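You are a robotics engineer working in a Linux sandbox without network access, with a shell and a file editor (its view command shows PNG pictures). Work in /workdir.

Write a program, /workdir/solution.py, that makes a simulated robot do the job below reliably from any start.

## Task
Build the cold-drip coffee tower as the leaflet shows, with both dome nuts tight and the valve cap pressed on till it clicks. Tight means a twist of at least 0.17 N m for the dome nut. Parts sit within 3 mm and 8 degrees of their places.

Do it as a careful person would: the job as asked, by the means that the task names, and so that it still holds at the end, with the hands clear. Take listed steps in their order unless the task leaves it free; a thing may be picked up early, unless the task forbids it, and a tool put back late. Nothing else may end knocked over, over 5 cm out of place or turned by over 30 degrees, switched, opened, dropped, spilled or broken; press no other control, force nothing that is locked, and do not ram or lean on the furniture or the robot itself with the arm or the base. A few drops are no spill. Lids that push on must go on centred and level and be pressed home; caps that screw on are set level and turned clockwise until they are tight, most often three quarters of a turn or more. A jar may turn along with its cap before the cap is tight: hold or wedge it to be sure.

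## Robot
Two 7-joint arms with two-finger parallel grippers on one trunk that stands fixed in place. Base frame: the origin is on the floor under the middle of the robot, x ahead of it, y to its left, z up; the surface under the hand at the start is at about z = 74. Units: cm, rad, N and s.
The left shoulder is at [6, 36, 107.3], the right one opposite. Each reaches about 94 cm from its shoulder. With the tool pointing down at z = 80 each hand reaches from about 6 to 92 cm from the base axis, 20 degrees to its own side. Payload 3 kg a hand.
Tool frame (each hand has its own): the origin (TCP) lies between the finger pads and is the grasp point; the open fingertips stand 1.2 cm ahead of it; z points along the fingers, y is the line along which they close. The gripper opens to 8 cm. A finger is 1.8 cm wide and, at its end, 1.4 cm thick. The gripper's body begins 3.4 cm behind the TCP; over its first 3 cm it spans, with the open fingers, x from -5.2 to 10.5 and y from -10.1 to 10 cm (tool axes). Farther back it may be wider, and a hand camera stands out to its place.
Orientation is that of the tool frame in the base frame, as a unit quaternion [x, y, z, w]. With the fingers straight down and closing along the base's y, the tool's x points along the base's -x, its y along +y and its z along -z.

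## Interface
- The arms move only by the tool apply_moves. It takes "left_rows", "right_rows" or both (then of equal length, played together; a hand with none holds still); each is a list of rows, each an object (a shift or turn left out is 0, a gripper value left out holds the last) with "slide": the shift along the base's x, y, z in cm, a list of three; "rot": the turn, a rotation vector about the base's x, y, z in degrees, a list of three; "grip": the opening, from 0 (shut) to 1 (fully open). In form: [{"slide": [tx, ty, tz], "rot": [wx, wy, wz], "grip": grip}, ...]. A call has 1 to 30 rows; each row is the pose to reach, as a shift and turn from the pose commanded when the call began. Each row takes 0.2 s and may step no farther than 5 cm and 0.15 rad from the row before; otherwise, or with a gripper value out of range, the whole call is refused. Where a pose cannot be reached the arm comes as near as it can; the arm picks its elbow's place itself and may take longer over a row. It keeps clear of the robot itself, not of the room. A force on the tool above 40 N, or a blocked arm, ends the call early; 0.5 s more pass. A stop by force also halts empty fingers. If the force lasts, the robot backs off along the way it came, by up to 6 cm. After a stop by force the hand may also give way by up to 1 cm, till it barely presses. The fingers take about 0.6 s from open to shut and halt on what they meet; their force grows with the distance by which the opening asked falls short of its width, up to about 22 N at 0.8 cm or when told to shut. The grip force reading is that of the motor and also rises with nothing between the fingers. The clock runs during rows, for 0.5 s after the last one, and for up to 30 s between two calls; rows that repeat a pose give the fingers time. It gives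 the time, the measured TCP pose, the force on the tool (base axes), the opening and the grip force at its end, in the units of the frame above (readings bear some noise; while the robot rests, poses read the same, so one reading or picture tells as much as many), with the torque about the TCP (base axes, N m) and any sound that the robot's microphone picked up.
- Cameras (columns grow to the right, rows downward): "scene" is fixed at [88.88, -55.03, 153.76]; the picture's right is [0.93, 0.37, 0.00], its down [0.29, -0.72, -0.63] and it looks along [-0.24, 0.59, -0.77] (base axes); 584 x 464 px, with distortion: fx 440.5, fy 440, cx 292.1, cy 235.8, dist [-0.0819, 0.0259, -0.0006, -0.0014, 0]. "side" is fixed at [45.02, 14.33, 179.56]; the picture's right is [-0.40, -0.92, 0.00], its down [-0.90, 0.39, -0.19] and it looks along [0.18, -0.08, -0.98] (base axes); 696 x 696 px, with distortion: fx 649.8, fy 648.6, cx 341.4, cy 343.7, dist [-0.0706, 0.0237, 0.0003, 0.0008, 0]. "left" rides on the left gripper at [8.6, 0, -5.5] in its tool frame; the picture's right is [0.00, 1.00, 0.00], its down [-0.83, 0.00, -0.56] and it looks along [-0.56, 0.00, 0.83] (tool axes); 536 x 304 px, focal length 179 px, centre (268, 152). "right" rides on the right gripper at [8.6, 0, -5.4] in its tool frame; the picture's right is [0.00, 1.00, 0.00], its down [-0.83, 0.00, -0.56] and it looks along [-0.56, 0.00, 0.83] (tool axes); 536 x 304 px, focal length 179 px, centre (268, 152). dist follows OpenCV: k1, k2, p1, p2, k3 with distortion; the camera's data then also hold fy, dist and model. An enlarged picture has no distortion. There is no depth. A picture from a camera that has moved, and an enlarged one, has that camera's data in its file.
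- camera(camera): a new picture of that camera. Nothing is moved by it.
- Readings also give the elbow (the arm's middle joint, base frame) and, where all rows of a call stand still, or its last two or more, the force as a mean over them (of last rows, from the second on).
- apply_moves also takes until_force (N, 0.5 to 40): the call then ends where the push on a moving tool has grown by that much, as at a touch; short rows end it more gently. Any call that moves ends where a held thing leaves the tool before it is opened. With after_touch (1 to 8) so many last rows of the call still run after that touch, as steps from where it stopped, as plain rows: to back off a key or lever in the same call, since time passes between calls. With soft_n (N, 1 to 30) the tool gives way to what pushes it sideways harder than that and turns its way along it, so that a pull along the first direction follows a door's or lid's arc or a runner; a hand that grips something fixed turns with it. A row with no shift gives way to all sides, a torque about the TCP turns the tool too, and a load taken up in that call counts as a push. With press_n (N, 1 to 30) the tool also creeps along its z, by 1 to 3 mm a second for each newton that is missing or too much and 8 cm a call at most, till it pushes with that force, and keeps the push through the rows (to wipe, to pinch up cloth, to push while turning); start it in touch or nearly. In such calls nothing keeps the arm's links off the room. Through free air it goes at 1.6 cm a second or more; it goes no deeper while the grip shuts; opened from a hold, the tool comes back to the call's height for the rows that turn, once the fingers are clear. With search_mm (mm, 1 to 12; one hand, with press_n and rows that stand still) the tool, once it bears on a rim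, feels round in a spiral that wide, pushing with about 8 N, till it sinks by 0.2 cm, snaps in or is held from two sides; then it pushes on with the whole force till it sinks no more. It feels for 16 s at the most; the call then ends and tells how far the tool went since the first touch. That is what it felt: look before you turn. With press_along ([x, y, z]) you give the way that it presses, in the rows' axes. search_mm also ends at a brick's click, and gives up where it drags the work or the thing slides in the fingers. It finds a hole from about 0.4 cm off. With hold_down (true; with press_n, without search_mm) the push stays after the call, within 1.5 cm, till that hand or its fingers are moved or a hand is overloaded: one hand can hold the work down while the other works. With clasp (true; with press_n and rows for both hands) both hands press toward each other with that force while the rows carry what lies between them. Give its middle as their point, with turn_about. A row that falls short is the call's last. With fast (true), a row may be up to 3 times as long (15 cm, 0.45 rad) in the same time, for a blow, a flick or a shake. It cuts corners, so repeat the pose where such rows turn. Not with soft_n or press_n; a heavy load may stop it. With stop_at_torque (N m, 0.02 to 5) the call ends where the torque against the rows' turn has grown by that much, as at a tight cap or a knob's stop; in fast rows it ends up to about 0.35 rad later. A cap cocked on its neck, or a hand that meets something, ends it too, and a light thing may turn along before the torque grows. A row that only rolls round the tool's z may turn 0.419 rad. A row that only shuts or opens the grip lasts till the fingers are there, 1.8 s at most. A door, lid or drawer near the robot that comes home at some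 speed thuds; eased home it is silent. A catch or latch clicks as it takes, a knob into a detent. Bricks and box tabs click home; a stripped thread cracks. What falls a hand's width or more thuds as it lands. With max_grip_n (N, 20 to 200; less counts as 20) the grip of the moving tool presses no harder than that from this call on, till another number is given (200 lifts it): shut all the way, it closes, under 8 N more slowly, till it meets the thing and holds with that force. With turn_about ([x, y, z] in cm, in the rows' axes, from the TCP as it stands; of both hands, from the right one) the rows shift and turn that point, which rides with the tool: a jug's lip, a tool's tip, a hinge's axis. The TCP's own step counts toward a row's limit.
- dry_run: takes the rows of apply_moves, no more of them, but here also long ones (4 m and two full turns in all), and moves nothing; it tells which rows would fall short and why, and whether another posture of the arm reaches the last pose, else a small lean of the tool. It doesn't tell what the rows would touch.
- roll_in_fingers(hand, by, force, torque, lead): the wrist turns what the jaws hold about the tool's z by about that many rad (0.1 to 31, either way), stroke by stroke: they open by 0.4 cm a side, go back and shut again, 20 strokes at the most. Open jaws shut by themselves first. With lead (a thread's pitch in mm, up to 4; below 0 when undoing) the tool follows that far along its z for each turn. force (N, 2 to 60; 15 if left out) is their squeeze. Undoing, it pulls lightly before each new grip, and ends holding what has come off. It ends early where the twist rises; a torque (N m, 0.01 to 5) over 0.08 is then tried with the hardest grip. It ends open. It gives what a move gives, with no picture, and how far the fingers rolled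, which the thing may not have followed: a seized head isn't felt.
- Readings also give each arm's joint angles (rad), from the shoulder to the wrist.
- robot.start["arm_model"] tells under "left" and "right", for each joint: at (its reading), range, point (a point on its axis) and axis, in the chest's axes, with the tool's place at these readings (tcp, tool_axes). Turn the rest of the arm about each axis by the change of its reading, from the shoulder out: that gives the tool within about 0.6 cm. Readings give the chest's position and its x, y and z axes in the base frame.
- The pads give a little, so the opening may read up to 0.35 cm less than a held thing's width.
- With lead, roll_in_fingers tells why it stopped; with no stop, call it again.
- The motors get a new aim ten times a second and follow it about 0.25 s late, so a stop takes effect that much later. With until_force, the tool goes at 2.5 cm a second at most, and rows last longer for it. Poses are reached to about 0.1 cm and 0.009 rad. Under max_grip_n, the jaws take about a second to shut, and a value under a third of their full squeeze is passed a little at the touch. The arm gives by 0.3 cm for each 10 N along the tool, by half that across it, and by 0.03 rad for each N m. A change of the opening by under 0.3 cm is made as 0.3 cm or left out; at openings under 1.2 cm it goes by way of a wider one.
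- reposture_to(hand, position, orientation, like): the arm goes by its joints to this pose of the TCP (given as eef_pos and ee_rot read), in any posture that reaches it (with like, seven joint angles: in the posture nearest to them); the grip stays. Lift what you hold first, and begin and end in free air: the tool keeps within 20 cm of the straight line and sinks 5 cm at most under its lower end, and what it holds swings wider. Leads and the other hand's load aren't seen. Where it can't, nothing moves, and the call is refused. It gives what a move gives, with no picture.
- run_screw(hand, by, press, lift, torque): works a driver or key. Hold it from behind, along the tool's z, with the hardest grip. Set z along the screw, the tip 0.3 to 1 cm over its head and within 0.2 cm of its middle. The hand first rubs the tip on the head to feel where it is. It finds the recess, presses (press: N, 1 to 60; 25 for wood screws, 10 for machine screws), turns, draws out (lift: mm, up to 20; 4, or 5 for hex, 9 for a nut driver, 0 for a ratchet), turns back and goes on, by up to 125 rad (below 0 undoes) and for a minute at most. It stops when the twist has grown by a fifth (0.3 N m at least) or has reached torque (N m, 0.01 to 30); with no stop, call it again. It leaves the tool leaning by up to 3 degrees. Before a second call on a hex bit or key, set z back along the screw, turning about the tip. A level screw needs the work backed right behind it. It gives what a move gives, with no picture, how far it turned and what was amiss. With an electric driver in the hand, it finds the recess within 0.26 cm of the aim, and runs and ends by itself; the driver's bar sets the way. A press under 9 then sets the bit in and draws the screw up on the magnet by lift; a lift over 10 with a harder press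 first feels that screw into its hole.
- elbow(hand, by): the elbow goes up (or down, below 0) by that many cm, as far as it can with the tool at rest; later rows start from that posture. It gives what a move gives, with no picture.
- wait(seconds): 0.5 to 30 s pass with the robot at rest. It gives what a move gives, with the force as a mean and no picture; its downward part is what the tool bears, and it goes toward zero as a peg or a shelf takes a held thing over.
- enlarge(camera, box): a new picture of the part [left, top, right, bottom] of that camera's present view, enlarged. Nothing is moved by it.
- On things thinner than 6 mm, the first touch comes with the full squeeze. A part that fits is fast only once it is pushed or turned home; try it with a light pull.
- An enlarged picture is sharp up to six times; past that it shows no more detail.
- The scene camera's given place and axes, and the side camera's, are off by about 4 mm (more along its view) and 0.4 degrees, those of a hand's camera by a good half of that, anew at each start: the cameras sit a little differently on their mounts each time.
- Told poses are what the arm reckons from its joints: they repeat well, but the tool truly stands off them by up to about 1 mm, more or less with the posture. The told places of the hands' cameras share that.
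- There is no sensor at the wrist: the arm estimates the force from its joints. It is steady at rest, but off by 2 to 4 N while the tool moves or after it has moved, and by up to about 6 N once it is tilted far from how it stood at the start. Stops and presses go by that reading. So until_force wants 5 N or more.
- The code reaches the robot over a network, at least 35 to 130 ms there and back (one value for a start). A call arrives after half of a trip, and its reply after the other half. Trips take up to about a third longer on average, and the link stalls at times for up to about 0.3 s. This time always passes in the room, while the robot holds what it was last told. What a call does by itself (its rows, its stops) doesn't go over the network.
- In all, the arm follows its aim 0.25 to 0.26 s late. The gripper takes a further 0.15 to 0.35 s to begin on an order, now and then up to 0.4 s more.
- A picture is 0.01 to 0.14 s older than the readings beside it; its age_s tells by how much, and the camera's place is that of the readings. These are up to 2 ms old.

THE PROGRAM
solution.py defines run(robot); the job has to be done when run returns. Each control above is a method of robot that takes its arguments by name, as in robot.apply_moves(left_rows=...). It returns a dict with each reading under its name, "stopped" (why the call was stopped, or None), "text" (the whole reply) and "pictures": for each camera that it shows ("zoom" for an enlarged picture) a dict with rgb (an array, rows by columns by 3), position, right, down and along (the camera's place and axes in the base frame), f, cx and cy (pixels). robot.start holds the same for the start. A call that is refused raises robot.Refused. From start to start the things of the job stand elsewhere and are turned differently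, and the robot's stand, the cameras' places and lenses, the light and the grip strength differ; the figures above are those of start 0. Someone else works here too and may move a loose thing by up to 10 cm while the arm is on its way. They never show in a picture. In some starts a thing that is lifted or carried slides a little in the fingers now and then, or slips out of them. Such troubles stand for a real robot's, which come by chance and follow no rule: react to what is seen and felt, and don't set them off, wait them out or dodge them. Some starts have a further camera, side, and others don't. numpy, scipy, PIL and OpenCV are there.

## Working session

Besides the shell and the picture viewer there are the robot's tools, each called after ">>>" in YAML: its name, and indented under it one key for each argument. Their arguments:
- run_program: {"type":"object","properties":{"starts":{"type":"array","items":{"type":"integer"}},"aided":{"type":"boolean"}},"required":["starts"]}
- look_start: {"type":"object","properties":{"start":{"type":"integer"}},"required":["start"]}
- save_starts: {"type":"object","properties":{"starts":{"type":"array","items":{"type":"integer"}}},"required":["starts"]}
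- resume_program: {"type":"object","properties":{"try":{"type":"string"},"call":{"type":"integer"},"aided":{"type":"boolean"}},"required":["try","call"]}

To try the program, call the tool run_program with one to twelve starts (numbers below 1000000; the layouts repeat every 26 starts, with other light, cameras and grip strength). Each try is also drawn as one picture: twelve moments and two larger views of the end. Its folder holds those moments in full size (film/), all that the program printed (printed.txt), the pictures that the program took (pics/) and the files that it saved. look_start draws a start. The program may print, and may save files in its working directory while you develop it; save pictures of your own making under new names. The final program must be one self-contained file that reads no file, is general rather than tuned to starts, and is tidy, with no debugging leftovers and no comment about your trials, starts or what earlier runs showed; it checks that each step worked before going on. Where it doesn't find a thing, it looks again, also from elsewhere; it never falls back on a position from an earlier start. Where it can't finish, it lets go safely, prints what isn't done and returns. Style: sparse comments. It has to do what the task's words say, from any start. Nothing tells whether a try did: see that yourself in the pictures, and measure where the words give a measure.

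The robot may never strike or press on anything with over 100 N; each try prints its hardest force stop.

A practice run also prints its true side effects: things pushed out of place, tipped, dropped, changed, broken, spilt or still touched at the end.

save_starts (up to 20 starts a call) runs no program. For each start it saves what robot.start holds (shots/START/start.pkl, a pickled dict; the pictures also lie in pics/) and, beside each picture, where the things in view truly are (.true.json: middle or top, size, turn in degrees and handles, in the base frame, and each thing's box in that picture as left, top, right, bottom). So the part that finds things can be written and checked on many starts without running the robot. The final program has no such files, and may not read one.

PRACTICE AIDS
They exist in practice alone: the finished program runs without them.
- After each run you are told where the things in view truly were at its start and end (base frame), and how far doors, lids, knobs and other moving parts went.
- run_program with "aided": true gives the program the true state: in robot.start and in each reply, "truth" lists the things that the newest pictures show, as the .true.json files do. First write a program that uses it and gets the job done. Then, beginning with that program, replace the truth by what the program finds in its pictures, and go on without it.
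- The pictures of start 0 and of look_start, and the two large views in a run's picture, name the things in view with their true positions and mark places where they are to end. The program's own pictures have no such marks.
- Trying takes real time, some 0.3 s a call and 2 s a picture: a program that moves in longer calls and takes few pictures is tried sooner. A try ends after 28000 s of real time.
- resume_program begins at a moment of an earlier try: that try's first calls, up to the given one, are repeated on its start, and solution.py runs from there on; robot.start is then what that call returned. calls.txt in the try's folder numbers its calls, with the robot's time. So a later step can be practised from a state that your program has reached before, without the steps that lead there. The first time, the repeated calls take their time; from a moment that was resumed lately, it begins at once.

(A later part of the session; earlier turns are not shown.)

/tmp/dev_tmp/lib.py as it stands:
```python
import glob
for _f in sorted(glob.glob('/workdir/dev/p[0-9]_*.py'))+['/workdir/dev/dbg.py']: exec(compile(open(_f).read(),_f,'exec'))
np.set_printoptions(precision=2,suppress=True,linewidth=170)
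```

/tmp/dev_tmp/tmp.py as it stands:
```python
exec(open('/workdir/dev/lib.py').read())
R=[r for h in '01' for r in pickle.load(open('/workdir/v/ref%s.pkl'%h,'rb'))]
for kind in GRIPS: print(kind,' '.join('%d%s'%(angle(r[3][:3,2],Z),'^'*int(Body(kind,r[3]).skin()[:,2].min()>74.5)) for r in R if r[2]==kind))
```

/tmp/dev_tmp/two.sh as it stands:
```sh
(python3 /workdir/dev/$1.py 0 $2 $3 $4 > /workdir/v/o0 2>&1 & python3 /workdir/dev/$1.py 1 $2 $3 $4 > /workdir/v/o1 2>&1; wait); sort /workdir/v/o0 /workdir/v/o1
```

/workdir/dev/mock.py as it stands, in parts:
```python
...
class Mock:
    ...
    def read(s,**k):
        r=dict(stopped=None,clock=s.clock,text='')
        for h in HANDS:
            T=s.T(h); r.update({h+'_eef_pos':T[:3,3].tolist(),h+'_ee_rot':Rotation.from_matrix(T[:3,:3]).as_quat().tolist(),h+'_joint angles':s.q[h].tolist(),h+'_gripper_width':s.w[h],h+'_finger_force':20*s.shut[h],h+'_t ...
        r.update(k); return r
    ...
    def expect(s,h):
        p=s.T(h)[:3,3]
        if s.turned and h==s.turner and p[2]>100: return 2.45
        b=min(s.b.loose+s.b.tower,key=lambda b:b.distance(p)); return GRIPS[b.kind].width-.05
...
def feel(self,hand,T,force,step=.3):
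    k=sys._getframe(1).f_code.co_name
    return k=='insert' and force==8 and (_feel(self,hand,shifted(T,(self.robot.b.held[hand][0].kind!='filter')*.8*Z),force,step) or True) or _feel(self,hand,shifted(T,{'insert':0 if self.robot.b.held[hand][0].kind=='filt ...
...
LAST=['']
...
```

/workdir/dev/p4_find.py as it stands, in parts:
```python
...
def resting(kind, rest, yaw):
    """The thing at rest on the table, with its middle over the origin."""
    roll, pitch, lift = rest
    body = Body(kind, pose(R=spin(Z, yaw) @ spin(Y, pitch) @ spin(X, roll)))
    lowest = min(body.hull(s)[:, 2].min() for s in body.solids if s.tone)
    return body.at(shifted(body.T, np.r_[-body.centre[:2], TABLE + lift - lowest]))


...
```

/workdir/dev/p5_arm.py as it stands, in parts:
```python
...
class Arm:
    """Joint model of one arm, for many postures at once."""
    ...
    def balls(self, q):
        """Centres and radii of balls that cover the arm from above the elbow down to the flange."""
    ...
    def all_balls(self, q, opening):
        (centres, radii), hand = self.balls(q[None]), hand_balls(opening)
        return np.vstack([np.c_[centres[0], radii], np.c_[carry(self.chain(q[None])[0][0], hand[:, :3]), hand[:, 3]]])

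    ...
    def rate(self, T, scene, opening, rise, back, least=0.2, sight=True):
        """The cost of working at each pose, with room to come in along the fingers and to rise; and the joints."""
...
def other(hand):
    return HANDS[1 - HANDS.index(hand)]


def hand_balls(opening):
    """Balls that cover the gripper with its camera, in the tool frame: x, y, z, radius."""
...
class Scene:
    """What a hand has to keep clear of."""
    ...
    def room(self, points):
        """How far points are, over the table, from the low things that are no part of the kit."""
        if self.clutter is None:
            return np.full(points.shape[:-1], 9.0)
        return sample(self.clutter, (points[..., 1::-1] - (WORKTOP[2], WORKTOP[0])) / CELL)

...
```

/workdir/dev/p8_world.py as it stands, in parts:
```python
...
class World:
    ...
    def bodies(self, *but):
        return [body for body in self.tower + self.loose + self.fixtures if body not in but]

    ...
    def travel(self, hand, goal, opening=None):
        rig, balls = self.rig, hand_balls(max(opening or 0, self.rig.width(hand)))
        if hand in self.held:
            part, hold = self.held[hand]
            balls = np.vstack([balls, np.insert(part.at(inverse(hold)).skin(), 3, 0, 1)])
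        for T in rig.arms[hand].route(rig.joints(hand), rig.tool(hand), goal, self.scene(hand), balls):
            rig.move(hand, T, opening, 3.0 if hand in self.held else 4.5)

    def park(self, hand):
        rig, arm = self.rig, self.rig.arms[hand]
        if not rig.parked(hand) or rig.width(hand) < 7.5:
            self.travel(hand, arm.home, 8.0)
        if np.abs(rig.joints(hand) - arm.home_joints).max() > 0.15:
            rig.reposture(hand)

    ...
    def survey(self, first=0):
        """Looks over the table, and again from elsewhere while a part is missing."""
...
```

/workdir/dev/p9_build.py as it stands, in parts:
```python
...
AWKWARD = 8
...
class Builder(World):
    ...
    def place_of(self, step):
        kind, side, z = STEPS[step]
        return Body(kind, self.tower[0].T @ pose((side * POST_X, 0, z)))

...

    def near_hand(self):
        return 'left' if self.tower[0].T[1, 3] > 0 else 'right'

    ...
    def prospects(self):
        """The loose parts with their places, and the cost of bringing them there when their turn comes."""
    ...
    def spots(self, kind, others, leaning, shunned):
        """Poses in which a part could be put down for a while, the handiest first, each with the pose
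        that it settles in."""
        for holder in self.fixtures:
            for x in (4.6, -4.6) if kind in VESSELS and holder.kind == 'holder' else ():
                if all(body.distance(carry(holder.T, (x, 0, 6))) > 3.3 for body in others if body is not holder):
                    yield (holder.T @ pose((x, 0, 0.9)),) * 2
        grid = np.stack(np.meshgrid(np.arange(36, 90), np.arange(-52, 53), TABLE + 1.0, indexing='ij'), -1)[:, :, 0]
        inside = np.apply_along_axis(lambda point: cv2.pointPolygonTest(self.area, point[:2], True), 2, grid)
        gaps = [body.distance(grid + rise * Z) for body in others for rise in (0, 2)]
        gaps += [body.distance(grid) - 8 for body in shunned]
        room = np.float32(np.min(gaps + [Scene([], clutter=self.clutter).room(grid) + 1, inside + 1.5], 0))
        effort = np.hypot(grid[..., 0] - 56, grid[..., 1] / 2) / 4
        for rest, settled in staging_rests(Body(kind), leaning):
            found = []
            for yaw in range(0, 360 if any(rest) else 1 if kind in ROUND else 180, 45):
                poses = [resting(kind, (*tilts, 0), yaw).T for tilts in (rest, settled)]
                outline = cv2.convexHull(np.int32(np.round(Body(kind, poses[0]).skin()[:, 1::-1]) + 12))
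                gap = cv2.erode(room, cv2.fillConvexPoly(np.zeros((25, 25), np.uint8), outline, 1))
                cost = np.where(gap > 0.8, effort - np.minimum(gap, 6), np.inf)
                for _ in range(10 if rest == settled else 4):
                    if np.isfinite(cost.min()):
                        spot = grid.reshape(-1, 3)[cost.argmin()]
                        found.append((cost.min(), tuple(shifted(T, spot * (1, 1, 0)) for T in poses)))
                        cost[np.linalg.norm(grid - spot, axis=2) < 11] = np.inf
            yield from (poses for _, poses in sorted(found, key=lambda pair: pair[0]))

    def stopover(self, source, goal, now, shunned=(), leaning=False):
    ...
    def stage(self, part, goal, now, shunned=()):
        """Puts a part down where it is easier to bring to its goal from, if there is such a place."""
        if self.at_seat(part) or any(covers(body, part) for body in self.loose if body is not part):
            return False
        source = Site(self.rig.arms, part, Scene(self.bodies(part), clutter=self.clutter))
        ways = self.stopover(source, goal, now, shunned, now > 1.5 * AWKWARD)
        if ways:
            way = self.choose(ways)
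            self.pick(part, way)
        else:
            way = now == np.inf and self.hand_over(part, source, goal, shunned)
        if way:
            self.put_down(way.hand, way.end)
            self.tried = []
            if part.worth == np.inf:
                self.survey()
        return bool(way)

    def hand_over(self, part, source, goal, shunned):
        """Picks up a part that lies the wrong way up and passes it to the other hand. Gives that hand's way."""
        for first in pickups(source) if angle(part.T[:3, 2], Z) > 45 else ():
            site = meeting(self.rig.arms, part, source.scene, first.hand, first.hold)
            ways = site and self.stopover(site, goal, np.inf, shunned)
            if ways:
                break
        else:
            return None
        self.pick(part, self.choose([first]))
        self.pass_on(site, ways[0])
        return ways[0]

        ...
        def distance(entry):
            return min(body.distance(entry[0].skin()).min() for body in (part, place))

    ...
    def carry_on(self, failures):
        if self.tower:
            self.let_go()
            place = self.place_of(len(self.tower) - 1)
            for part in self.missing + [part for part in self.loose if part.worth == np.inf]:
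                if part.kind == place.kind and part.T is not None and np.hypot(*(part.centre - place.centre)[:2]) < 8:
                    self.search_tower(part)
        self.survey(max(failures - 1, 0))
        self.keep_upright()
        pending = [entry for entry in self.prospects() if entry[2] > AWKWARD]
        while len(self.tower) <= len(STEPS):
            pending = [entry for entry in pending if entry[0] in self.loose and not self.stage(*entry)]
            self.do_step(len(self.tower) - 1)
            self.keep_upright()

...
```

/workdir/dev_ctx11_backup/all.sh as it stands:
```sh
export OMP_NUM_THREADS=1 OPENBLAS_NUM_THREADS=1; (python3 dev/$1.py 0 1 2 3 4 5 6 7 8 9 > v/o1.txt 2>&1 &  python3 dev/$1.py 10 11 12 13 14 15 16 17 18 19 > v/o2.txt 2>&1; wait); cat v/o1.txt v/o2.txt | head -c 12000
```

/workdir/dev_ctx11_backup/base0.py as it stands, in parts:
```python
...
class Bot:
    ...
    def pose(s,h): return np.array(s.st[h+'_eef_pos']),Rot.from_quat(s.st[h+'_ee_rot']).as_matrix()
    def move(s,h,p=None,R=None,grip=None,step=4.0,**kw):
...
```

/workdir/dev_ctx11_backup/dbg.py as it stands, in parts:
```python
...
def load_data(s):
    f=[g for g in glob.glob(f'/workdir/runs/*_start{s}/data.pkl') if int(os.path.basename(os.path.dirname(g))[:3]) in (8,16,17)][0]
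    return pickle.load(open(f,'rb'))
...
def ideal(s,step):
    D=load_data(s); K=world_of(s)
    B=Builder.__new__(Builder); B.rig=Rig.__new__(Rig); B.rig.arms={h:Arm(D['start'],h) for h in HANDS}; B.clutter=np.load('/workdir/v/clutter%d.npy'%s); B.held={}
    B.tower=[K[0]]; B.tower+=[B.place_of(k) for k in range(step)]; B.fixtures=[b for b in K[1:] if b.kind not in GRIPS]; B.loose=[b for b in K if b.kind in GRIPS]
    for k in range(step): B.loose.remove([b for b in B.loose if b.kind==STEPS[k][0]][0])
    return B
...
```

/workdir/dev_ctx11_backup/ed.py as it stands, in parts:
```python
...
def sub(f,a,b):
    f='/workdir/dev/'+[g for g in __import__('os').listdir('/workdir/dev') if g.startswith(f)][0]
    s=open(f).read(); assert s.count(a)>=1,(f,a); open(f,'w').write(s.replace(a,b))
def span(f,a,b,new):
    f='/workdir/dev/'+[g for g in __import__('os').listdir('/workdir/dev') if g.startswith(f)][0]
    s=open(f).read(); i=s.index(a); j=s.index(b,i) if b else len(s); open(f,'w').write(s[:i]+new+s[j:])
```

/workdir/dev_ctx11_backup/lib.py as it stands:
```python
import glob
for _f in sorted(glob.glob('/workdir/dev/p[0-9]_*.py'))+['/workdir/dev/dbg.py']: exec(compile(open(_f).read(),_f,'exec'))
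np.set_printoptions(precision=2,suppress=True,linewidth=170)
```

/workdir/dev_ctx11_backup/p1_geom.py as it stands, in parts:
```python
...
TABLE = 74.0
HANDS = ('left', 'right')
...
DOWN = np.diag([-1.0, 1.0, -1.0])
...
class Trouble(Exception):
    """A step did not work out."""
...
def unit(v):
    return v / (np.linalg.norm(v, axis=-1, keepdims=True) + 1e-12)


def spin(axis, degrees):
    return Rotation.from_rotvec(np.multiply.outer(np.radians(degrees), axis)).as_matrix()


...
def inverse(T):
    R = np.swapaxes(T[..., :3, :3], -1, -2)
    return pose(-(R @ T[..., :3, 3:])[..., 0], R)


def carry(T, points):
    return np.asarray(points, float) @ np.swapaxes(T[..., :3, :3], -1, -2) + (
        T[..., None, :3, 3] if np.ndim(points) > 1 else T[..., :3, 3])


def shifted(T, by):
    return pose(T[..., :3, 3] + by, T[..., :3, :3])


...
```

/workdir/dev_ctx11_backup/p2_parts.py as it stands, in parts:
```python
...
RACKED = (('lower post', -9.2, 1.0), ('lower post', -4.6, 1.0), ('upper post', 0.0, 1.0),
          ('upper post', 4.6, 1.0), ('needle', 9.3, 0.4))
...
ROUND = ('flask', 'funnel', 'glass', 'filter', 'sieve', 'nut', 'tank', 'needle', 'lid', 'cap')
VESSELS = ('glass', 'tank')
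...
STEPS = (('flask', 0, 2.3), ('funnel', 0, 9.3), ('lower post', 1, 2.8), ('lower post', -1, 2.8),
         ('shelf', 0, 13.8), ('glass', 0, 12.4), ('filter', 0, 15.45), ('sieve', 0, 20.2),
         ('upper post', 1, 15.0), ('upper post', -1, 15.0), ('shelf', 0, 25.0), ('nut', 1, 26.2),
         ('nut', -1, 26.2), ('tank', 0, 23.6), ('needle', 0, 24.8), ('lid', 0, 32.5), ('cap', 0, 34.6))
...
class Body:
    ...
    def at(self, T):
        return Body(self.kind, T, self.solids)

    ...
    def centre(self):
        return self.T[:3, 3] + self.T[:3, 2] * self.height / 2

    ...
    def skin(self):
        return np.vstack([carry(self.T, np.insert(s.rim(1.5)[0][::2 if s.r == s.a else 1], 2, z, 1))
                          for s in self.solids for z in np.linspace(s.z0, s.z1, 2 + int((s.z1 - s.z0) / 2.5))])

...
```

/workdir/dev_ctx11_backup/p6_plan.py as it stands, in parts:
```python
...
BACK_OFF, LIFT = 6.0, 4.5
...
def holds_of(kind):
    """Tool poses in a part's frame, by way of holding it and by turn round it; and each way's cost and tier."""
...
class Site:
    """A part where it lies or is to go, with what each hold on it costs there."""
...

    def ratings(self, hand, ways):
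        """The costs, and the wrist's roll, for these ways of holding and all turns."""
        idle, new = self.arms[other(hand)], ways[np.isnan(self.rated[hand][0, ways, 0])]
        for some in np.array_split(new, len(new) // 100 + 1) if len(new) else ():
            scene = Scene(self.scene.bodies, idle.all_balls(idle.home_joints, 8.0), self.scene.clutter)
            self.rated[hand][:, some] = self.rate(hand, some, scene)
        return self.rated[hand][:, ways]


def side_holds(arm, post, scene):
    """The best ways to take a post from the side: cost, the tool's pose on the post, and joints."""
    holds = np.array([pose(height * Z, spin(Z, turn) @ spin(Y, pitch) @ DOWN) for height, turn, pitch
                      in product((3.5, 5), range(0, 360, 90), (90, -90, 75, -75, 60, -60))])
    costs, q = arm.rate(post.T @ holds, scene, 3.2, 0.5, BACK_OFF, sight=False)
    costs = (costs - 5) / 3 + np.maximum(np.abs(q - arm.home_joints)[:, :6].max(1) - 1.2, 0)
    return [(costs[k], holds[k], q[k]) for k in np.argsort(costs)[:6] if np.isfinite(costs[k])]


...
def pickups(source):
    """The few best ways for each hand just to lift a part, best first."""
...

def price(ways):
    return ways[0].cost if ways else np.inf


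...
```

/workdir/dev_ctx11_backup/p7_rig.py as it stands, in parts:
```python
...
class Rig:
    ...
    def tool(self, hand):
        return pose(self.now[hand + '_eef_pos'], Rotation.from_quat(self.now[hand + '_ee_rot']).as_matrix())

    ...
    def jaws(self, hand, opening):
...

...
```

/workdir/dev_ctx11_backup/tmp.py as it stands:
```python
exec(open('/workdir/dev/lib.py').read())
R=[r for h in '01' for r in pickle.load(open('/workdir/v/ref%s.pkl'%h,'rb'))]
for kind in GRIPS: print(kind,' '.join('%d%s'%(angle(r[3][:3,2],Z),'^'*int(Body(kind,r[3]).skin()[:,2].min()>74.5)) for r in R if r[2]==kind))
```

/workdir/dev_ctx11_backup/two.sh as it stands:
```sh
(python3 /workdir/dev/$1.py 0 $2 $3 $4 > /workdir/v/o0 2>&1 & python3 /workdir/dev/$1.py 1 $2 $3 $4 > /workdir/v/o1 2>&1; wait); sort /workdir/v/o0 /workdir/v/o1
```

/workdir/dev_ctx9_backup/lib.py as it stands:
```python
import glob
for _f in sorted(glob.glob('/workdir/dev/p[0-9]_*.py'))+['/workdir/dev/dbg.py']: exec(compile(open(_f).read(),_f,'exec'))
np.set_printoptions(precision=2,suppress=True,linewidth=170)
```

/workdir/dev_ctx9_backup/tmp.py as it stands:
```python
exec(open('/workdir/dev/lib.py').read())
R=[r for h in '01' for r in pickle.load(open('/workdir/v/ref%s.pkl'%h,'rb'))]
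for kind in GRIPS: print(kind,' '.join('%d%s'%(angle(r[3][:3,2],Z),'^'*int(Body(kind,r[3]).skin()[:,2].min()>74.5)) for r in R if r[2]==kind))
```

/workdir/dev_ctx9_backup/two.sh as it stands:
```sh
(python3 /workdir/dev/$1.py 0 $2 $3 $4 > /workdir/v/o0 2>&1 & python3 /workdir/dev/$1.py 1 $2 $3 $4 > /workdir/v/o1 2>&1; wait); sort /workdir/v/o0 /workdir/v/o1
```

```bash
cd /workdir; export OMP_NUM_THREADS=1 OPENBLAS_NUM_THREADS=1; cat > dev/t34.py <<'EOF'
"""how many unreachable cases a side push rescues"""
exec(open('/workdir/dev/lib.py').read())
half=int(sys.argv[1]); rng=np.random.default_rng(half)
def can(B,part,bodies):
    S=Site(B.rig.arms,part,Scene(bodies,clutter=B.clutter)); tiers=holds_of(part.kind)[2]
    return any(np.isfinite(S.ratings(h,np.flatnonzero(tiers==t))[0]).any() for t in range(4) for h in HANDS)
R=np.array([spin(Z,yaw)@spin(Y,pitch)@spin(X,roll)@DOWN for yaw in range(0,360,15) for pitch in (0,20,-20,40,-40,60,-60) for roll in (0,20,-20)])
def push(B,part,bodies,top):
    out=[]; skin=part.skin(); balls=hand_balls(0); low=(carry(pose(R=R),balls[:,:3])[...,2]-balls[:,3]).min(1)
    for a in range(0,360,30):
        u=spin(Z,a)@X
        for L in (6,10):
            if min(b.distance(skin+k*u).min() for b in bodies for k in np.arange(2,L+2,2))<.3: break
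            if top: p=part.centre*(1,1,0)+(skin[:,2].max()+.3)*Z; T=pose(p-R[:,:,2]*1.0*(1,1,0)-low[:,None]*Z,R)
            else:
                p=(part.centre+u*(((skin-part.centre)@u).min()-1.9))*(1,1,0)+max(part.centre[2]-.6,TABLE+.3)*Z; T=pose(p-R[:,:,2]*(1,1,0)-low[:,None]*Z,R)
            for h in HANDS:
                arm=B.rig.arms[h]; idle=B.rig.arms[other(h)]; ib=idle.all_balls(idle.home_joints,8.)
                c=arm.rate(T,Scene(bodies+[part],ib),0,LIFT,0,sight=False)[0]; ok=np.flatnonzero(np.isfinite(c))
                for k in (L/2+1,L+1):
                    if len(ok): c[ok]+=arm.rate(shifted(T[ok],k*u),Scene(bodies,ib),0,LIFT,0,sight=False)[0]; ok=ok[np.isfinite(c[ok])]
                if len(ok): out.append((c.min()/3,a,L,h))
    for c,a,L,h in sorted(out):
        if can(B,part.at(shifted(part.T,L*spin(Z,a)@X)),bodies): return '%.0f'%c
    return '-'
for s,kind in [(1,'glass'),(3,'tank'),(4,'tank'),(5,'tank'),(7,'tank'),(10,'tank'),(14,'glass'),(16,'sieve'),(17,'tank'),(19,'cap'),(19,'lid'),(13,'tank')][half::2]:
    B=ideal(s,0); base=B.tower[0]; P={id(p):c for p,g,c in B.prospects()}; part=[b for b in B.loose if b.kind==kind][0]
    step=max(k for k,st in enumerate(STEPS) if st[0]==part.kind)*(P[id(part)]<8); tower=[base]+[B.place_of(k) for k in range(step)]
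    rest=[b for b in B.loose if b is not part]; later=[b for b in rest if any(st[0]==b.kind for st in STEPS[step+1:])]
    res=[]; t=time.time()
    for k in range(300):
        c=part.centre+spin(Z,rng.uniform(0,360))@X*rng.uniform(5,9)
        pitch=rng.choice((55,90,90)) if part.kind in VESSELS else 0
        p=part.at(shifted(resting(part.kind,(0,pitch,0),rng.uniform(0,360)).T,c*(1,1,0)))
        if min(b.distance(p.skin()).min() for b in later+B.fixtures+[base])<1.0: continue
        leaf=[b for b in B.fixtures if b.kind=='leaflet'][0]
        if carry(inverse(leaf.T),p.centre)[2]<0: continue
        if not can(B,p,tower+B.fixtures): res.append(push(B,p,tower+B.fixtures,0)+'/'+push(B,p,tower+B.fixtures,1))
        if len(res)==4: break
    print('%02d %-7s step %d side/top'%(s,kind,step),res,'%.0f s'%(time.time()-t),flush=True)
EOF
time timeout 560 sh dev/two.sh t34
```

```text
01 glass   step 5 side/top ['-/1', '-/3', '-/-'] 11 s
03 tank    step 13 side/top ['2/1', '2/1', '4/2', '3/1'] 30 s
04 tank    step 13 side/top ['4/3', '2/1', '5/3', '-/-'] 17 s
05 tank    step 13 side/top ['4/2', '3/2', '3/2', '3/2'] 13 s
07 tank    step 0 side/top ['-/2', '1/1', '5/2', '4/2'] 13 s
10 tank    step 13 side/top ['-/2', '-/2', '-/2', '-/3'] 5 s
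13 tank    step 13 side/top ['4/3', '4/2', '4/3', '3/1'] 24 s
14 glass   step 5 side/top ['1/1', '-/1', '-/1', '2/1'] 8 s
16 sieve   step 7 side/top ['-/3', '3/2', '-/2', '3/2'] 11 s
17 tank    step 0 side/top ['3/2', '2/1', '-/2', '-/2'] 13 s
19 cap     step 0 side/top ['-/3', '-/3', '-/3', '-/3'] 4 s
19 lid     step 0 side/top ['-/5', '6/4', '-/5', '-/5'] 4 s
real	2m2.561s
user	3m45.437s
sys	0m0.324s
```

```bash
cd /workdir; cp -r dev dev_ctx12_backup; cat > /tmp/e.py <<'EOF'
exec(open('/workdir/dev/ed.py').read())
sub('p6','''def price(ways):''','''def slides(part, scene):
    """The shifts along the table that are free for a part. What would roll only goes lengthwise."""
    points, along = part.skin(), part.T[:3, 2]
    rolls = part.kind in ROUND and abs(along[2]) < 0.9
    for way in np.outer((1, -1), unit(along * (1, 1, 0))) if rolls else spin(Z, np.arange(0, 360, 30)) @ X:
        path = points + np.arange(17)[:, None, None] * way
        gaps = np.min([body.distance(path) for body in scene.bodies] + [scene.room(path)], (0, 2))
        free = np.cumprod(gaps > min(gaps[0] - 0.1, 0.5)).sum()
        yield from (length * way for length in range(5, free - 1, 3))


def drags(source):
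    """Ways to draw a part along under the shut fingers, the easiest first: hand, tool pose and shift."""
    arms, part, balls, found = source.arms, source.part, hand_balls(0), []
    R = np.array([spin(Z, yaw) @ spin(Y, pitch) @ spin(X, roll) @ DOWN for yaw, pitch, roll
                  in product(range(0, 360, 15), range(-60, 61, 20), (0, 20, -20))])
    soles = carry(pose(R=R), balls[:, :3]) - balls[:, 3:] * Z
    touching = soles[..., 2:] < soles[..., 2:].min(1, keepdims=True) + 0.15
    plumb = part.centre + np.outer(np.arange(0, part.radius, 0.05), Z)
    top = plumb[np.cumprod(part.distance(plumb) < 0.05).sum() - 1]
    T = pose(top + 0.35 * Z - np.sum(soles * touching, 1) / touching.sum(1), R)
    for hand in HANDS:
        scene = source.scene_for(hand)
        first = arms[hand].rate(T, Scene(scene.bodies + [part], scene.balls), 0, LIFT, 0, 0.1, False)[0]
        for shift in slides(part, scene) if np.isfinite(first).any() else ():
            best = np.argsort(first)[:60]
            cost = first[best] + sum(arms[hand].rate(shifted(T[best], share * shift), scene, 0, LIFT, 0, sight=False)[0]
                                     for share in (0.35, 0.7, 1)) / 3
            found.append((cost.min() + np.hypot(*(part.centre + shift)[:2]) / 4, hand, T[best[cost.argmin()]], shift))
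    return [way[1:] for way in sorted(found, key=lambda way: way[0]) if np.isfinite(way[0])]


def price(ways):''')
span('p6','''    def ratings(self, hand, ways):''','''def side_holds''','''    def scene_for(self, hand):
        idle = self.arms[other(hand)]
        return Scene(self.scene.bodies, idle.all_balls(idle.home_joints, 8.0), self.scene.clutter)

    def ratings(self, hand, ways):
        """The costs, and the wrist's roll, for these ways of holding and all turns."""
        new = ways[np.isnan(self.rated[hand][0, ways, 0])]
        for some in np.array_split(new, len(new) // 100 + 1) if len(new) else ():
            self.rated[hand][:, some] = self.rate(hand, some, self.scene_for(hand))
        return self.rated[hand][:, ways]


''')
EOF
cat dev/ed.py; python3 /tmp/e.py; sed -n '/class Site/,/def side_holds/p' dev/p6_plan.py
```

```text
import re
def sub(f,a,b):
    f='/workdir/dev/'+[g for g in __import__('os').listdir('/workdir/dev') if g.startswith(f)][0]
    s=open(f).read(); assert s.count(a)>=1,(f,a); open(f,'w').write(s.replace(a,b))
def span(f,a,b,new):
    f='/workdir/dev/'+[g for g in __import__('os').listdir('/workdir/dev') if g.startswith(f)][0]
    s=open(f).read(); i=s.index(a); j=s.index(b,i) if b else len(s); open(f,'w').write(s[:i]+new+s[j:])
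class Site:
    """A part where it lies or is to go, with what each hold on it costs there."""

    def __init__(self, arms, part, scene, rise=LIFT, back=BACK_OFF):
        self.arms, self.part, self.scene, self.room = arms, part, scene, (rise, back)
        self.rated = {hand: np.full((2,) + holds_of(part.kind)[0].shape[:2], np.nan) for hand in HANDS}

    def rate(self, hand, ways, scene):
        holds, grip = holds_of(self.part.kind)[0][ways], GRIPS[self.part.kind]
        cost, q = self.arms[hand].rate((self.part.T @ holds).reshape(-1, 4, 4), scene, grip.width + grip.gap, *self.room)
        return np.reshape([cost, q[:, 6]], (2,) + holds.shape[:2])

    def scene_for(self, hand):
        idle = self.arms[other(hand)]
        return Scene(self.scene.bodies, idle.all_balls(idle.home_joints, 8.0), self.scene.clutter)

    def ratings(self, hand, ways):
        """The costs, and the wrist's roll, for these ways of holding and all turns."""
        new = ways[np.isnan(self.rated[hand][0, ways, 0])]
        for some in np.array_split(new, len(new) // 100 + 1) if len(new) else ():
            self.rated[hand][:, some] = self.rate(hand, some, self.scene_for(hand))
        return self.rated[hand][:, ways]


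def side_holds(arm, post, scene):
```

```bash
cd /workdir; export OMP_NUM_THREADS=1 OPENBLAS_NUM_THREADS=1; cat > /tmp/e.py <<'EOF'
exec(open('/workdir/dev/ed.py').read())
span('p6','''    plumb = part.centre + np.outer''','''    T = pose(top''','''    plumb = part.centre + np.outer(np.arange(part.radius, 0, -0.05), Z)
    top = plumb[np.argmin(np.maximum(part.distance(plumb), 0))]
''')
sub('p6','''    """Ways to draw a part along under the shut fingers, the easiest first: hand, tool pose and shift."""''','''    """Ways to draw a part along under the shut fingers, each with its cost: hand, tool pose and shift."""''')
span('p6','''            found.append((cost.min() + np.hypot''','''def price''','''            if np.isfinite(cost.min()):
                found.append((cost.min(), hand, T[best[cost.argmin()]], shift))
    return found


''')
sub('p9','''    def hand_over(self, part''','''    def draw_out(self, source):
        """Draws a part along the table to where it is easier to take, if it can. It has to be found anew then."""
        rig, part = self.rig, source.part
        ways = sorted(drags(source), key=lambda way: 4 * way[0] + np.hypot(*(part.centre + way[3])[:2]))[:14]
        costs = [cost / 3 + price(pickups(Site(rig.arms, part.at(shifted(part.T, shift)), source.scene)))
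                 for cost, _, _, shift in ways]
        if np.isfinite(costs).any():
            _, hand, T, shift = ways[np.argmin(costs)]
            rig.jaws(hand, 0)
            self.travel(hand, shifted(T, LIFT * Z))
            rig.feel(hand, shifted(T, -1.3 * Z), 6)
            part.T, part.worth = shifted(part.T, shift), np.inf
            rig.move(hand, shifted(rig.tool(hand), -0.25 * Z))
            rig.feel(hand, shifted(rig.tool(hand), shift), 18)
            rig.move(hand, shifted(rig.tool(hand), LIFT * Z), step=1.5)
            self.park(hand)
            raise Trouble(f'the {part.kind} could not be taken where it lay')

    def is_cornered(self, part):
        """Whether a part lies low where no hand can take it, whatever else is moved aside."""
        scene = Scene(self.tower + self.fixtures, clutter=self.clutter)
        return part.skin()[:, 2].min() < TABLE + 3.5 and not pickups(Site(self.rig.arms, part, scene))

    def hand_over(self, part''')
sub('p9','''            if part.worth == np.inf:
                self.survey()
        return bool(way)''','''            if part.worth == np.inf:
                self.survey()
        elif now == np.inf and not shunned and self.is_cornered(part):
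            self.draw_out(source)
        return bool(way)''')
sub('p9','''        pending = [entry for entry in self.prospects() if entry[2] > AWKWARD]
''','''        pending = [(part, goal, cost + AWKWARD * self.is_behind(part)) for part, goal, cost in self.prospects()]
        pending = [entry for entry in pending if entry[2] > AWKWARD]
''')
sub('p9','''    def near_hand(self):''','''    def is_behind(self, part):
        """Whether the tower is yet to rise between the robot and a part that stands close to the leaflet."""
        ahead, aside, _ = part.centre - self.tower[0].centre
        cramped = any(body.kind == 'leaflet' and body.distance(part.centre) < 13 for body in self.fixtures)
        late = any(kind == part.kind for kind, _, _ in STEPS[5:]) and not any(part.at(part.T).kind == kind for kind, _, _ in RACKED)
        return len(self.tower) < 4 and late and cramped and ahead > 5 and abs(aside) < 13

    def near_hand(self):''')
EOF
python3 /tmp/e.py; cat > dev/t35.py <<'EOF'
"""draw_out on random unreachable cases, in the mock"""
exec(open('/workdir/dev/mock.py').read())
half=int(sys.argv[1]); rng=np.random.default_rng(half)
for s,kind in [(1,'glass'),(3,'tank'),(4,'tank'),(5,'tank'),(7,'tank'),(10,'tank'),(14,'glass'),(16,'sieve'),(17,'tank'),(19,'cap'),(19,'lid'),(13,'tank')][half::2]:
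    I=ideal(s,0); base=I.tower[0]; P={id(p):c for p,g,c in I.prospects()}; part=[b for b in I.loose if b.kind==kind][0]
    step=max(k for k,st in enumerate(STEPS) if st[0]==part.kind)*(P[id(part)]<8); tower=[base]+[I.place_of(k) for k in range(step)]
    later=[b for b in I.loose if b is not part and any(st[0]==b.kind for st in STEPS[step:])]
    res=[]; t=time.time()
    for k in range(300):
        c=part.centre+spin(Z,rng.uniform(0,360))@X*rng.uniform(5,9)
        pitch=rng.choice((55,90,90)) if part.kind in VESSELS else 0
        p=part.at(shifted(resting(part.kind,(0,pitch,0),rng.uniform(0,360)).T,c*(1,1,0)))
        if min(b.distance(p.skin()).min() for b in later+I.fixtures+[base])<.5: continue
        leaf=[b for b in I.fixtures if b.kind=='leaflet'][0]
        if carry(inverse(leaf.T),p.centre)[2]<0: continue
        I.tower=tower
        if not I.is_cornered(p): continue
        M=Mock(load_data(s)); B=M.b=Builder(M); B.tower,B.loose,B.fixtures,B.clutter=tower,later+[p],I.fixtures,I.clutter
        for h in HANDS: M.q[h]=B.rig.arms[h].home_joints.copy()
        B.rig.now.update(M.read()); M.expect=lambda h:0.
        c0=p.centre; src=Site(B.rig.arms,p,Scene(B.bodies(p),clutter=B.clutter))
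        try: B.draw_out(src); res.append('-(%d,%d)'%(len(list(slides(p,src.scene))),len(drags(src))))
        except Trouble: res.append('%s %.1f %s'%((p.centre-c0)[:2].round(),price(pickups(Site(B.rig.arms,p,src.scene))),'' if 'taken' in LAST[0] else LAST[0][:50])+' '.join(n for n in M.notes if n!='R'))
        if len(res)==4: break
    print('%02d %-7s step %d'%(s,kind,step),' | '.join(res),'%.0f s'%(time.time()-t),flush=True)
EOF
time timeout 560 sh dev/two.sh t35 | cut -c1-300
```

```text
01 glass   step 5 -(1,1) | [ 2. 14.] 2.7  | -(0,0) | -(0,0) 9 s
03 tank    step 13 [ -8. -12.] 3.5  | [ -5. -13.] 1.9  | -(0,0) | [-5.  1.] 3.6  47 s
04 tank    step 13 -(0,0) | -(0,0) | [ 1. -8.] 3.9  | -(3,0) 7 s
05 tank    step 13 [3. 4.] 2.9  | [2. 5.] 5.8  | -(3,0) | -(0,0) 12 s
07 tank    step 0 [-6. -5.] 2.7  | -(7,2) | -(8,4) | -(4,0) 13 s
10 tank    step 13 [-2. 14.] 1.3  | [ 1. 14.] 3.7  | -(0,0) | -(5,4) 7 s
13 tank    step 13 -(0,0) | -(3,0) | [0. 0.] inf no clear way <module>>draw_out>travel>route | -(0,0) 22 s
14 glass   step 5 -(4,0) | -(4,0) | -(0,0) | -(0,0) 4 s
16 sieve   step 7 [ 0. 11.] 1.6  | -(0,0) | [ 2. -4.] 1.8  | [-4.  7.] 1.5  16 s
17 tank    step 0 [-2. -4.] 2.5  | [  1. -14.] 2.5  | [ 2. -8.] 3.5  | [-1. 11.] 4.2  8 s
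19 cap     step 0 -(14,0) | -(7,0) | -(5,0) | -(9,0) 1 s
19 lid     step 0 -(9,0) | -(38,0) | -(30,0) | -(36,0) 2 s
real	2m17.505s
user	3m36.071s
sys	0m0.435s
```

```bash
cd /workdir; export OMP_NUM_THREADS=1 OPENBLAS_NUM_THREADS=1; python3 - <<'EOF'
s=open('/workdir/dev/t35.py').read()
i=s.index("        try: B.draw_out"); j=s.index("        if len(res)==4")
s=s[:i]+'''        skin=p.skin(); G=sorted((round(float(b.distance(skin).min()),1),b.kind) for b in src.scene.bodies)[:2]
        N=[]; orig=Arm.rate
        def rate(self,T,*a,**k):
            r=orig(self,T,*a,**k); N.append(int(np.isfinite(r[0]).sum())) if len(T)>100 else 0; return r
        Arm.rate=rate; D=drags(src); Arm.rate=orig
        res.append(1); print(s,kind,p.centre[:2].round(),'ax',p.T[:3,2].round(1),G,'room %.1f'%src.scene.room(skin).min(),'slides',len(list(slides(p,src.scene))),len(list(slides(p,Scene(src.scene.bodies)))),'first',N,'drags',len(D))
'''+s[j:s.index("    print('%02d")]
open('/workdir/dev/tmp.py','w').write(s)
EOF
time timeout 560 sh dev/two.sh tmp | cut -c1-200
```

```text
1 glass [80. 11.] ax [ 1.  -0.3  0. ] [(1.0, 'base'), (1.2, 'holder')] room 8.8 slides 1 1 first [67, 0] drags 1
1 glass [83.  9.] ax [ 0.7 -0.5  0.6] [(0.6, 'base'), (2.1, 'holder')] room 6.8 slides 0 0 first [5, 0] drags 0
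1 glass [83. 11.] ax [-0.9 -0.5  0. ] [(0.6, 'base'), (0.6, 'holder')] room 6.6 slides 0 0 first [58, 0] drags 0
1 glass [89. 23.] ax [-0.2 -1.   0. ] [(0.8, 'leaflet'), (2.4, 'holder')] room 1.1 slides 8 8 first [70, 0] drags 8
10 tank [89.  6.] ax [-0.1  1.   0. ] [(0.9, 'holder'), (1.4, 'leaflet')] room 0.0 slides 8 0 first [8, 0] drags 4
10 tank [89. 10.] ax [-0.1 -1.   0. ] [(1.2, 'holder'), (1.8, 'leaflet')] room 0.0 slides 8 8 first [13, 0] drags 5
10 tank [90.  4.] ax [ 0. -1.  0.] [(0.7, 'leaflet'), (1.6, 'holder')] room 0.1 slides 5 4 first [2, 0] drags 4
10 tank [90.  6.] ax [ 0.4 -0.7  0.6] [(1.2, 'holder'), (1.2, 'leaflet')] room 0.0 slides 0 0 first [3, 0] drags 0
13 tank [ 83. -10.] ax [0.8 0.2 0.6] [(1.2, 'leaflet'), (7.5, 'cap')] room 0.0 slides 3 3 first [0, 0] drags 0
13 tank [76. -7.] ax [1.  0.2 0. ] [(0.8, 'cap'), (6.2, 'base')] room 4.1 slides 0 1 first [22, 12] drags 0
13 tank [84.  1.] ax [-0.4 -0.9  0. ] [(1.3, 'leaflet'), (3.2, 'holder')] room 0.3 slides 0 4 first [43, 0] drags 0
13 tank [84. -8.] ax [-0. -1.  0.] [(2.3, 'leaflet'), (8.6, 'cap')] room 0.0 slides 8 6 first [2, 0] drags 4
14 glass [78. -3.] ax [ 0.1 -0.8  0.6] [(0.9, 'base'), (3.1, 'flask')] room 2.7 slides 0 2 first [0, 1] drags 0
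14 glass [81. -3.] ax [1. 0. 0.] [(2.7, 'base'), (2.8, 'leaflet')] room 0.2 slides 0 0 first [2, 11] drags 0
14 glass [85. -3.] ax [0.2 1.  0. ] [(1.3, 'leaflet'), (3.4, 'cap')] room 0.0 slides 4 0 first [0, 11] drags 0
14 glass [85. -4.] ax [0.1 1.  0. ] [(1.3, 'leaflet'), (2.4, 'cap')] room 0.0 slides 4 1 first [0, 13] drags 0
16 sieve [73. 11.] ax [0. 0. 1.] [(1.0, 'base'), (4.3, 'flask')] room 8.4 slides 14 16 first [10, 2] drags 7
16 sieve [81. 11.] ax [0. 0. 1.] [(3.0, 'leaflet'), (9.0, 'base')] room 0.9 slides 13 16 first [13, 0] drags 4
16 sieve [82. 13.] ax [0. 0. 1.] [(2.8, 'leaflet'), (9.4, 'base')] room 1.2 slides 13 16 first [10, 0] drags 6
16 sieve [83. 11.] ax [0. 0. 1.] [(1.1, 'leaflet'), (9.4, 'rack')] room 0.2 slides 0 18 first [0, 0] drags 0
17 tank [88. 29.] ax [-0.  1.  0.] [(0.7, 'holder'), (10.0, 'leaflet')] room 10.7 slides 4 4 first [130, 0] drags 4
17 tank [89. 31.] ax [-0.3  1.   0. ] [(0.9, 'holder'), (11.2, 'leaflet')] room 10.4 slides 2 2 first [92, 0] drags 2
17 tank [92. 22.] ax [ 0.1 -1.   0. ] [(2.1, 'leaflet'), (4.7, 'holder')] room 1.9 slides 4 4 first [29, 0] drags 4
17 tank [92. 23.] ax [-0.5 -0.9  0. ] [(2.7, 'leaflet'), (3.3, 'holder')] room 3.1 slides 6 6 first [29, 0] drags 4
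19 cap [ 91. -17.] ax [0. 0. 1.] [(1.6, 'rack'), (3.8, 'lower post')] room 1.0 slides 5 20 first [0, 0] drags 0
19 cap [ 94. -14.] ax [0. 0. 1.] [(0.7, 'leaflet'), (4.0, 'rack')] room 2.3 slides 7 12 first [0, 0] drags 0
19 cap [89. -3.] ax [0. 0. 1.] [(1.4, 'lid'), (5.2, 'leaflet')] room 6.7 slides 9 9 first [0, 0] drags 0
19 cap [90. -4.] ax [0. 0. 1.] [(3.1, 'lid'), (4.0, 'leaflet')] room 5.5 slides 14 14 first [0, 0] drags 0
19 lid [90.  5.] ax [0. 0. 1.] [(1.8, 'leaflet'), (8.3, 'base')] room 0.0 slides 38 21 first [0, 0] drags 0
19 lid [90. -1.] ax [0. 0. 1.] [(2.6, 'leaflet'), (6.2, 'cap')] room 3.0 slides 9 13 first [0, 0] drags 0
19 lid [91.  2.] ax [0. 0. 1.] [(1.8, 'leaflet'), (8.6, 'base')] room 0.1 slides 30 19 first [0, 0] drags 0
19 lid [92.  3.] ax [0. 0. 1.] [(0.9, 'leaflet'), (9.4, 'base')] room 0.0 slides 36 18 first [0, 0] drags 0
3 tank [73. -4.] ax [ 1.  -0.2  0. ] [(1.1, 'cap'), (6.4, 'base')] room 7.0 slides 2 2 first [26, 69] drags 4
3 tank [78.  0.] ax [-1.   0.1  0. ] [(1.4, 'cap'), (3.5, 'leaflet')] room 1.7 slides 0 0 first [42, 12] drags 0
3 tank [81.  0.] ax [0.3 0.9 0. ] [(1.0, 'leaflet'), (6.2, 'cap')] room 0.0 slides 7 4 first [15, 2] drags 7
3 tank [81.  1.] ax [0.5 0.8 0. ] [(0.6, 'leaflet'), (5.5, 'cap')] room 0.0 slides 5 4 first [21, 3] drags 7
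4 tank [76.  7.] ax [ 0.1 -0.8  0.6] [(3.2, 'holder'), (3.5, 'leaflet')] room 4.0 slides 3 4 first [8, 0] drags 2
4 tank [76.  7.] ax [-1. -0.  0.] [(2.0, 'leaflet'), (2.9, 'base')] room 2.6 slides 0 0 first [20, 0] drags 0
4 tank [77. -3.] ax [-0.9 -0.3  0. ] [(1.8, 'leaflet'), (2.8, 'base')] room 2.4 slides 0 0 first [0, 2] drags 0
4 tank [77. -4.] ax [-0.2  1.   0. ] [(2.3, 'leaflet'), (5.1, 'base')] room 3.1 slides 3 5 first [0, 3] drags 0
5 tank [73. -8.] ax [0.3 0.9 0. ] [(0.6, 'base'), (4.4, 'lower post')] room 10.5 slides 4 4 first [0, 10] drags 1
5 tank [76.  7.] ax [-0.6 -0.8  0. ] [(0.7, 'base'), (3.5, 'holder')] room 5.6 slides 1 4 first [7, 0] drags 1
5 tank [81.  3.] ax [-1.  -0.2  0. ] [(1.7, 'leaflet'), (5.7, 'base')] room 2.3 slides 0 0 first [3, 0] drags 0
5 tank [83. -6.] ax [-0.1  1.   0. ] [(1.4, 'leaflet'), (8.7, 'rack')] room 2.4 slides 3 8 first [0, 5] drags 0
7 tank [89.  5.] ax [0.7 0.7 0. ] [(0.6, 'leaflet'), (3.3, 'holder')] room 0.3 slides 2 2 first [14, 0] drags 2
7 tank [89.  6.] ax [ 0.1 -1.   0. ] [(2.0, 'leaflet'), (2.5, 'holder')] room 2.8 slides 8 8 first [15, 0] drags 4
7 tank [91. -7.] ax [ 0. -1.  0.] [(1.4, 'leaflet'), (9.4, 'rack')] room 2.3 slides 7 8 first [0, 7] drags 2
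7 tank [92. -6.] ax [-0.   0.8  0.6] [(0.7, 'leaflet'), (10.9, 'base')] room 1.0 slides 4 4 first [0, 0] drags 0
real	1m37.156s
user	2m41.528s
sys	0m0.417s
```

```bash
cd /workdir; export OMP_NUM_THREADS=1 OPENBLAS_NUM_THREADS=1; tail -n +16 dev/t14.py | cut -c1-420; grep -c . v/t14.out; grep BAD v/t14.out | cut -c1-150
```

```text
    step=[k for k,st in enumerate(STEPS) if st[0]==kind][-1]
    B.tower=[K0[0]]; B.tower+=[B.place_of(k) for k in range(step)]; B.fixtures=[b for b in K0[1:] if b.kind not in GRIPS]
    later=[st[0] for st in STEPS[step+1:]]; part=Body(kind,T); T=part.T=grounded(part,[Body(*k) for k in K])
    B.loose=[b for b in K0 if b.kind in later and b.kind!=kind and part.distance(b.skin()).min()>-.2 and b.distance(part.skin()).min()>-.2]+[part]
    B.clutter=np.load('/workdir/v/clutter%d.npy'%s); B.area=cv2.convexHull(np.float32(np.vstack([b.skin() for b in K0 if b.kind!='leaflet'])[:,:2]))
    for h in HANDS: M.q[h]=M.A[h].home_joints.copy()
    B.rig.now.update(M.read()); res='ok '
    try: B.do_step(step)
    except Trouble: res='BAD '+LAST[0][:12]
    except Exception: res='BUG '+traceback.format_exc()[-500:]
    print(kind,s,n,'t%d'%angle(T[:3,2],Z),part.at(T).centre.round(0),res,'%.0fs'%(time.time()-t),' | '.join(x.replace(kind,'') for x in M.notes if x!='R' and not x[1:].isdigit()),flush=True)
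91
filter 5 0 t61 [60. -6. 77.] BAD no way is fo 11s nut l c1.6 lean 0/0 STAGE | tilt0
funnel 1 1 t179 [67. -2. 75.] BAD no way is fo 24s filter r c0.3 lean 0/0 STAGE | tilt0 | shelf l c8.6 lean 0/0 STAGE | tilt0 | nut r c1.6 lean 0/0 ST
funnel 5 1 t121 [65. 26. 77.] BAD no way is fo 18s glass l c0.3 lean 0/0 STAGE | glass l c0.3 lean 0/0 STAGE | glass l c0.3 lean 0/0 STAGE
needle 4 1 t89 [ 71. -13.  75.] BAD no way is fo 1s 
shelf 0 0 t89 [ 55. -17.  78.] BAD no way is fo 10s nut l c1.6 lean 0/0 STAGE | tilt0
tank 4 1 t89 [79. -5. 77.] BAD no way is fo 2s 
upper post 10 1 t89 [ 80. -34.  75.] BAD no way is fo 11s needle r c7.8 lean 75/13 STAGE
```

```bash
cd /workdir; export OMP_NUM_THREADS=1 OPENBLAS_NUM_THREADS=1; cat > /tmp/e.py <<'EOF'
exec(open('/workdir/dev/ed.py').read())
span('p6','''        gaps = np.min([body.distance(path) for body in scene.bodies]''','''        yield from (length''','''        gaps = np.min([body.distance(path) for body in scene.bodies] + [scene.room(path)], 2)
        free = np.cumprod(np.all(gaps > np.minimum(gaps[:, :1] - 0.1, 0.3), 0)).sum()
''')
sub('p6',"for length in range(5, free - 1, 3))","for length in range(3, free, 3))")
sub('p6',"np.arange(17)[:, None, None]","np.arange(16)[:, None, None]")
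EOF
python3 /tmp/e.py; sed -i "s/except Trouble: res='BAD '+LAST\[0\]\[:12\]/except Trouble: res='BAD '+LAST[0][:32]+' corner %s'%B.is_cornered(part)/" dev/t14.py; sed -i "s/if s.turned and h==s.turner and p\[2\]>100: return 2.45/if sys._getframe(4).f_code.co_name=='draw_out': return 0.\n        if s.turned and h==s.turner and p[2]>100: return 2.45/" dev/mock.py; time timeout 570 sh dev/two.sh t14 all bad | cut -c1-260
```

```text
filter 5 0 t61 [60. -6. 77.] BAD no way is found to bring the fil corner True 13s nut l c1.6 lean 0/0 STAGE | tilt0
funnel 5 1 t121 [65. 26. 77.] BAD the funnel is not in the fingers corner False 15s glass l c0.3 lean 0/0 STAGE |  l c4.4 lean 28/28 STAGE
needle 4 1 t89 [ 71. -13.  75.] BAD no way is found to bring the nee corner True 1s 
tank 4 1 t89 [79. -5. 77.] BAD no way is found to bring the tan corner True 2s 
upper post 10 1 t89 [ 80. -34.  75.] BAD the upper post could not be take corner False 2s 
real	0m29.884s
user	0m33.271s
sys	0m0.140s
```

```bash
cd /workdir; export OMP_NUM_THREADS=1 OPENBLAS_NUM_THREADS=1; mkdir -p dev_drag_unused; cp dev/p6_plan.py dev/p9_build.py dev_drag_unused/; cp dev_ctx12_backup/p6_plan.py dev_ctx12_backup/p9_build.py dev_ctx12_backup/mock.py dev_ctx12_backup/t14.py dev/; cat > /tmp/e.py <<'EOF'
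exec(open('/workdir/dev/ed.py').read())
sub('p9','''        pending = [entry for entry in self.prospects() if entry[2] > AWKWARD]
''','''        pending = [(part, goal, cost + AWKWARD * self.gets_shut_in(part)) for part, goal, cost in self.prospects()]
        pending = [entry for entry in pending if entry[2] > AWKWARD]
''')
sub('p9','''    def near_hand(self):''','''    def gets_shut_in(self, part):
        """Whether the tower is going to rise in front of a part that stands close to the leaflet."""
        ahead, aside, _ = part.centre - self.tower[0].centre
        cramped = any(body.kind == 'leaflet' and body.distance(part.centre) < 13 for body in self.fixtures)
        late = part.kind in ('glass', 'filter', 'sieve', 'nut', 'tank', 'lid', 'cap')
        return late and cramped and ahead > 5 and abs(aside) < 13

    def near_hand(self):''')
EOF
python3 /tmp/e.py; grep -n THREAD dev/p9_build.py | head -3; timeout 570 sh dev/all.sh t8 | cut -c1-330
```

```text
7:THREAD = 6.1 * 360
405:        while total < THREAD + 900 and firm < (4 if total > THREAD else 10):
0 tower 17 sim 1063 real 24 nut r c6.2 lean 20/20 | t35 | t110 | nut l c3.2 lean 0/0 | t170 | t25
1 tower 17 sim 1062 real 22 glass l c7.6 lean 33/75 | nut r c6.6 lean 20/20 | t60 | t80 | nut r c6.7 lean 0/0 | t95 | t170
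2 tower 17 sim 1061 real 21 nut r c3.7 lean 0/0 | t80 | t170 | nut r c4.8 lean 0/0 | t170 | t70
3 tower 17 sim 1158 real 23 tank l c1.9 lean 20/20 STAGE | cap r c3.6 lean 10/10 STAGE | nut r c4.4 lean 10/9 | t115 | t50 | nut r c7.4 lean 10/9 | t170 | t80
4 tower 17 sim 1131 real 26 tank l c0.3 lean 0/0 STAGE | nut r c4.0 lean 0/0 | t105 | t45 | nut l c6.2 lean 20/20 | t125 | t105
5 tower 17 sim 1128 real 23 tank l c0.8 lean 10/10 STAGE | nut r c4.0 lean 0/0 | t45 | t105 | nut l c5.8 lean 10/10 | t170 | t45
6 tower 17 sim 1111 real 26 tank l c6.2 lean 14/50 STAGE | nut l c6.6 lean 10/10 | t85 | t100 | nut l c6.3 lean 20/20 | t80 | t105
7 tower 17 sim 1116 real 21 tank l c5.8 lean 30/30 STAGE | nut r c4.3 lean 0/0 | t40 | t115 | nut r c6.3 lean 0/0 | t95 | t170
8 tower 17 sim 1162 real 75 nut r c3.2 lean 0/0 | t145 | t170 | nut r c9.2 lean 10/10 | t75 | t70
9 tower 17 sim 1111 real 26 tank l c1.0 lean 10/10 STAGE | nut r c3.3 lean 0/0 | t170 | t140 | nut l c3.3 lean 0/0 | t170 | t30
10 tower 17 sim 1123 real 27 tank l c0.8 lean 10/10 STAGE | nut l c3.2 lean 0/0 | t105 | t170 | nut l c3.3 lean 0/0 | t130 | t170
11 tower 17 sim 1034 real 24 nut r c5.7 lean 10/9 | t65 | t105 | nut l c3.3 lean 0/0 | t170 | t150
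12 tower 17 sim 1145 real 22 sieve l c3.1 lean 10/10 STAGE | tank l c8.6 lean 14/50 STAGE | nut r c4.3 lean 0/0 | t40 | t110 | nut l c3.4 lean 0/0 | t170 | t65
13 tower 17 sim 1195 real 23 sieve r c1.5 lean 0/0 STAGE | tank l c2.0 lean 20/20 STAGE | cap r c2.0 lean 0/0 STAGE | nut r c3.8 lean 0/0 | t105 | t45 | nut l c5.2 lean 10/10 | t75 | t70
14 tower 17 sim 1139 real 23 glass l c1.3 lean 10/10 STAGE | cap r c3.6 lean 10/10 STAGE | nut r c3.6 lean 0/0 | t115 | t35 | nut l c5.5 lean 10/10 | t80 | t65
15 tower 17 sim 1154 real 23 sieve r c1.4 lean 0/0 STAGE | nut r c3.8 lean 0/0 | t170 | t125 | nut r c6.3 lean 0/0 | t110 | t170
16 tower 17 sim 1212 real 26 glass l c7.3 lean 13/51 STAGE | sieve l c1.8 lean 0/0 STAGE | nut l c6.8 lean 0/0 | t170 | t90 | nut l c4.0 lean 10/10 | t170 | t75
17 tower 17 sim 1176 real 27 shelf r c5.7 lean 1/0 STAGE | tank l c8.1 lean 33/33 STAGE | nut l c6.2 lean 0/0 | t170 | t85 | nut l c5.3 lean 10/10 | t50 | t125
18 tower 17 sim 1101 real 21 cap r c2.7 lean 10/10 STAGE | nut r c3.6 lean 0/0 | t115 | t35 | nut r c6.3 lean 0/0 | t110 | t170
19 tower 17 sim 1151 real 24 glass l c5.4 lean 0/35 STAGE | lid l c7.9 lean 30/30 STAGE | cap r c8.9 lean 45/24 STAGE | nut r c4.7 lean 10/10 | t55 | t120 | nut r c6.4 lean 0/0 | t105 | t170
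```

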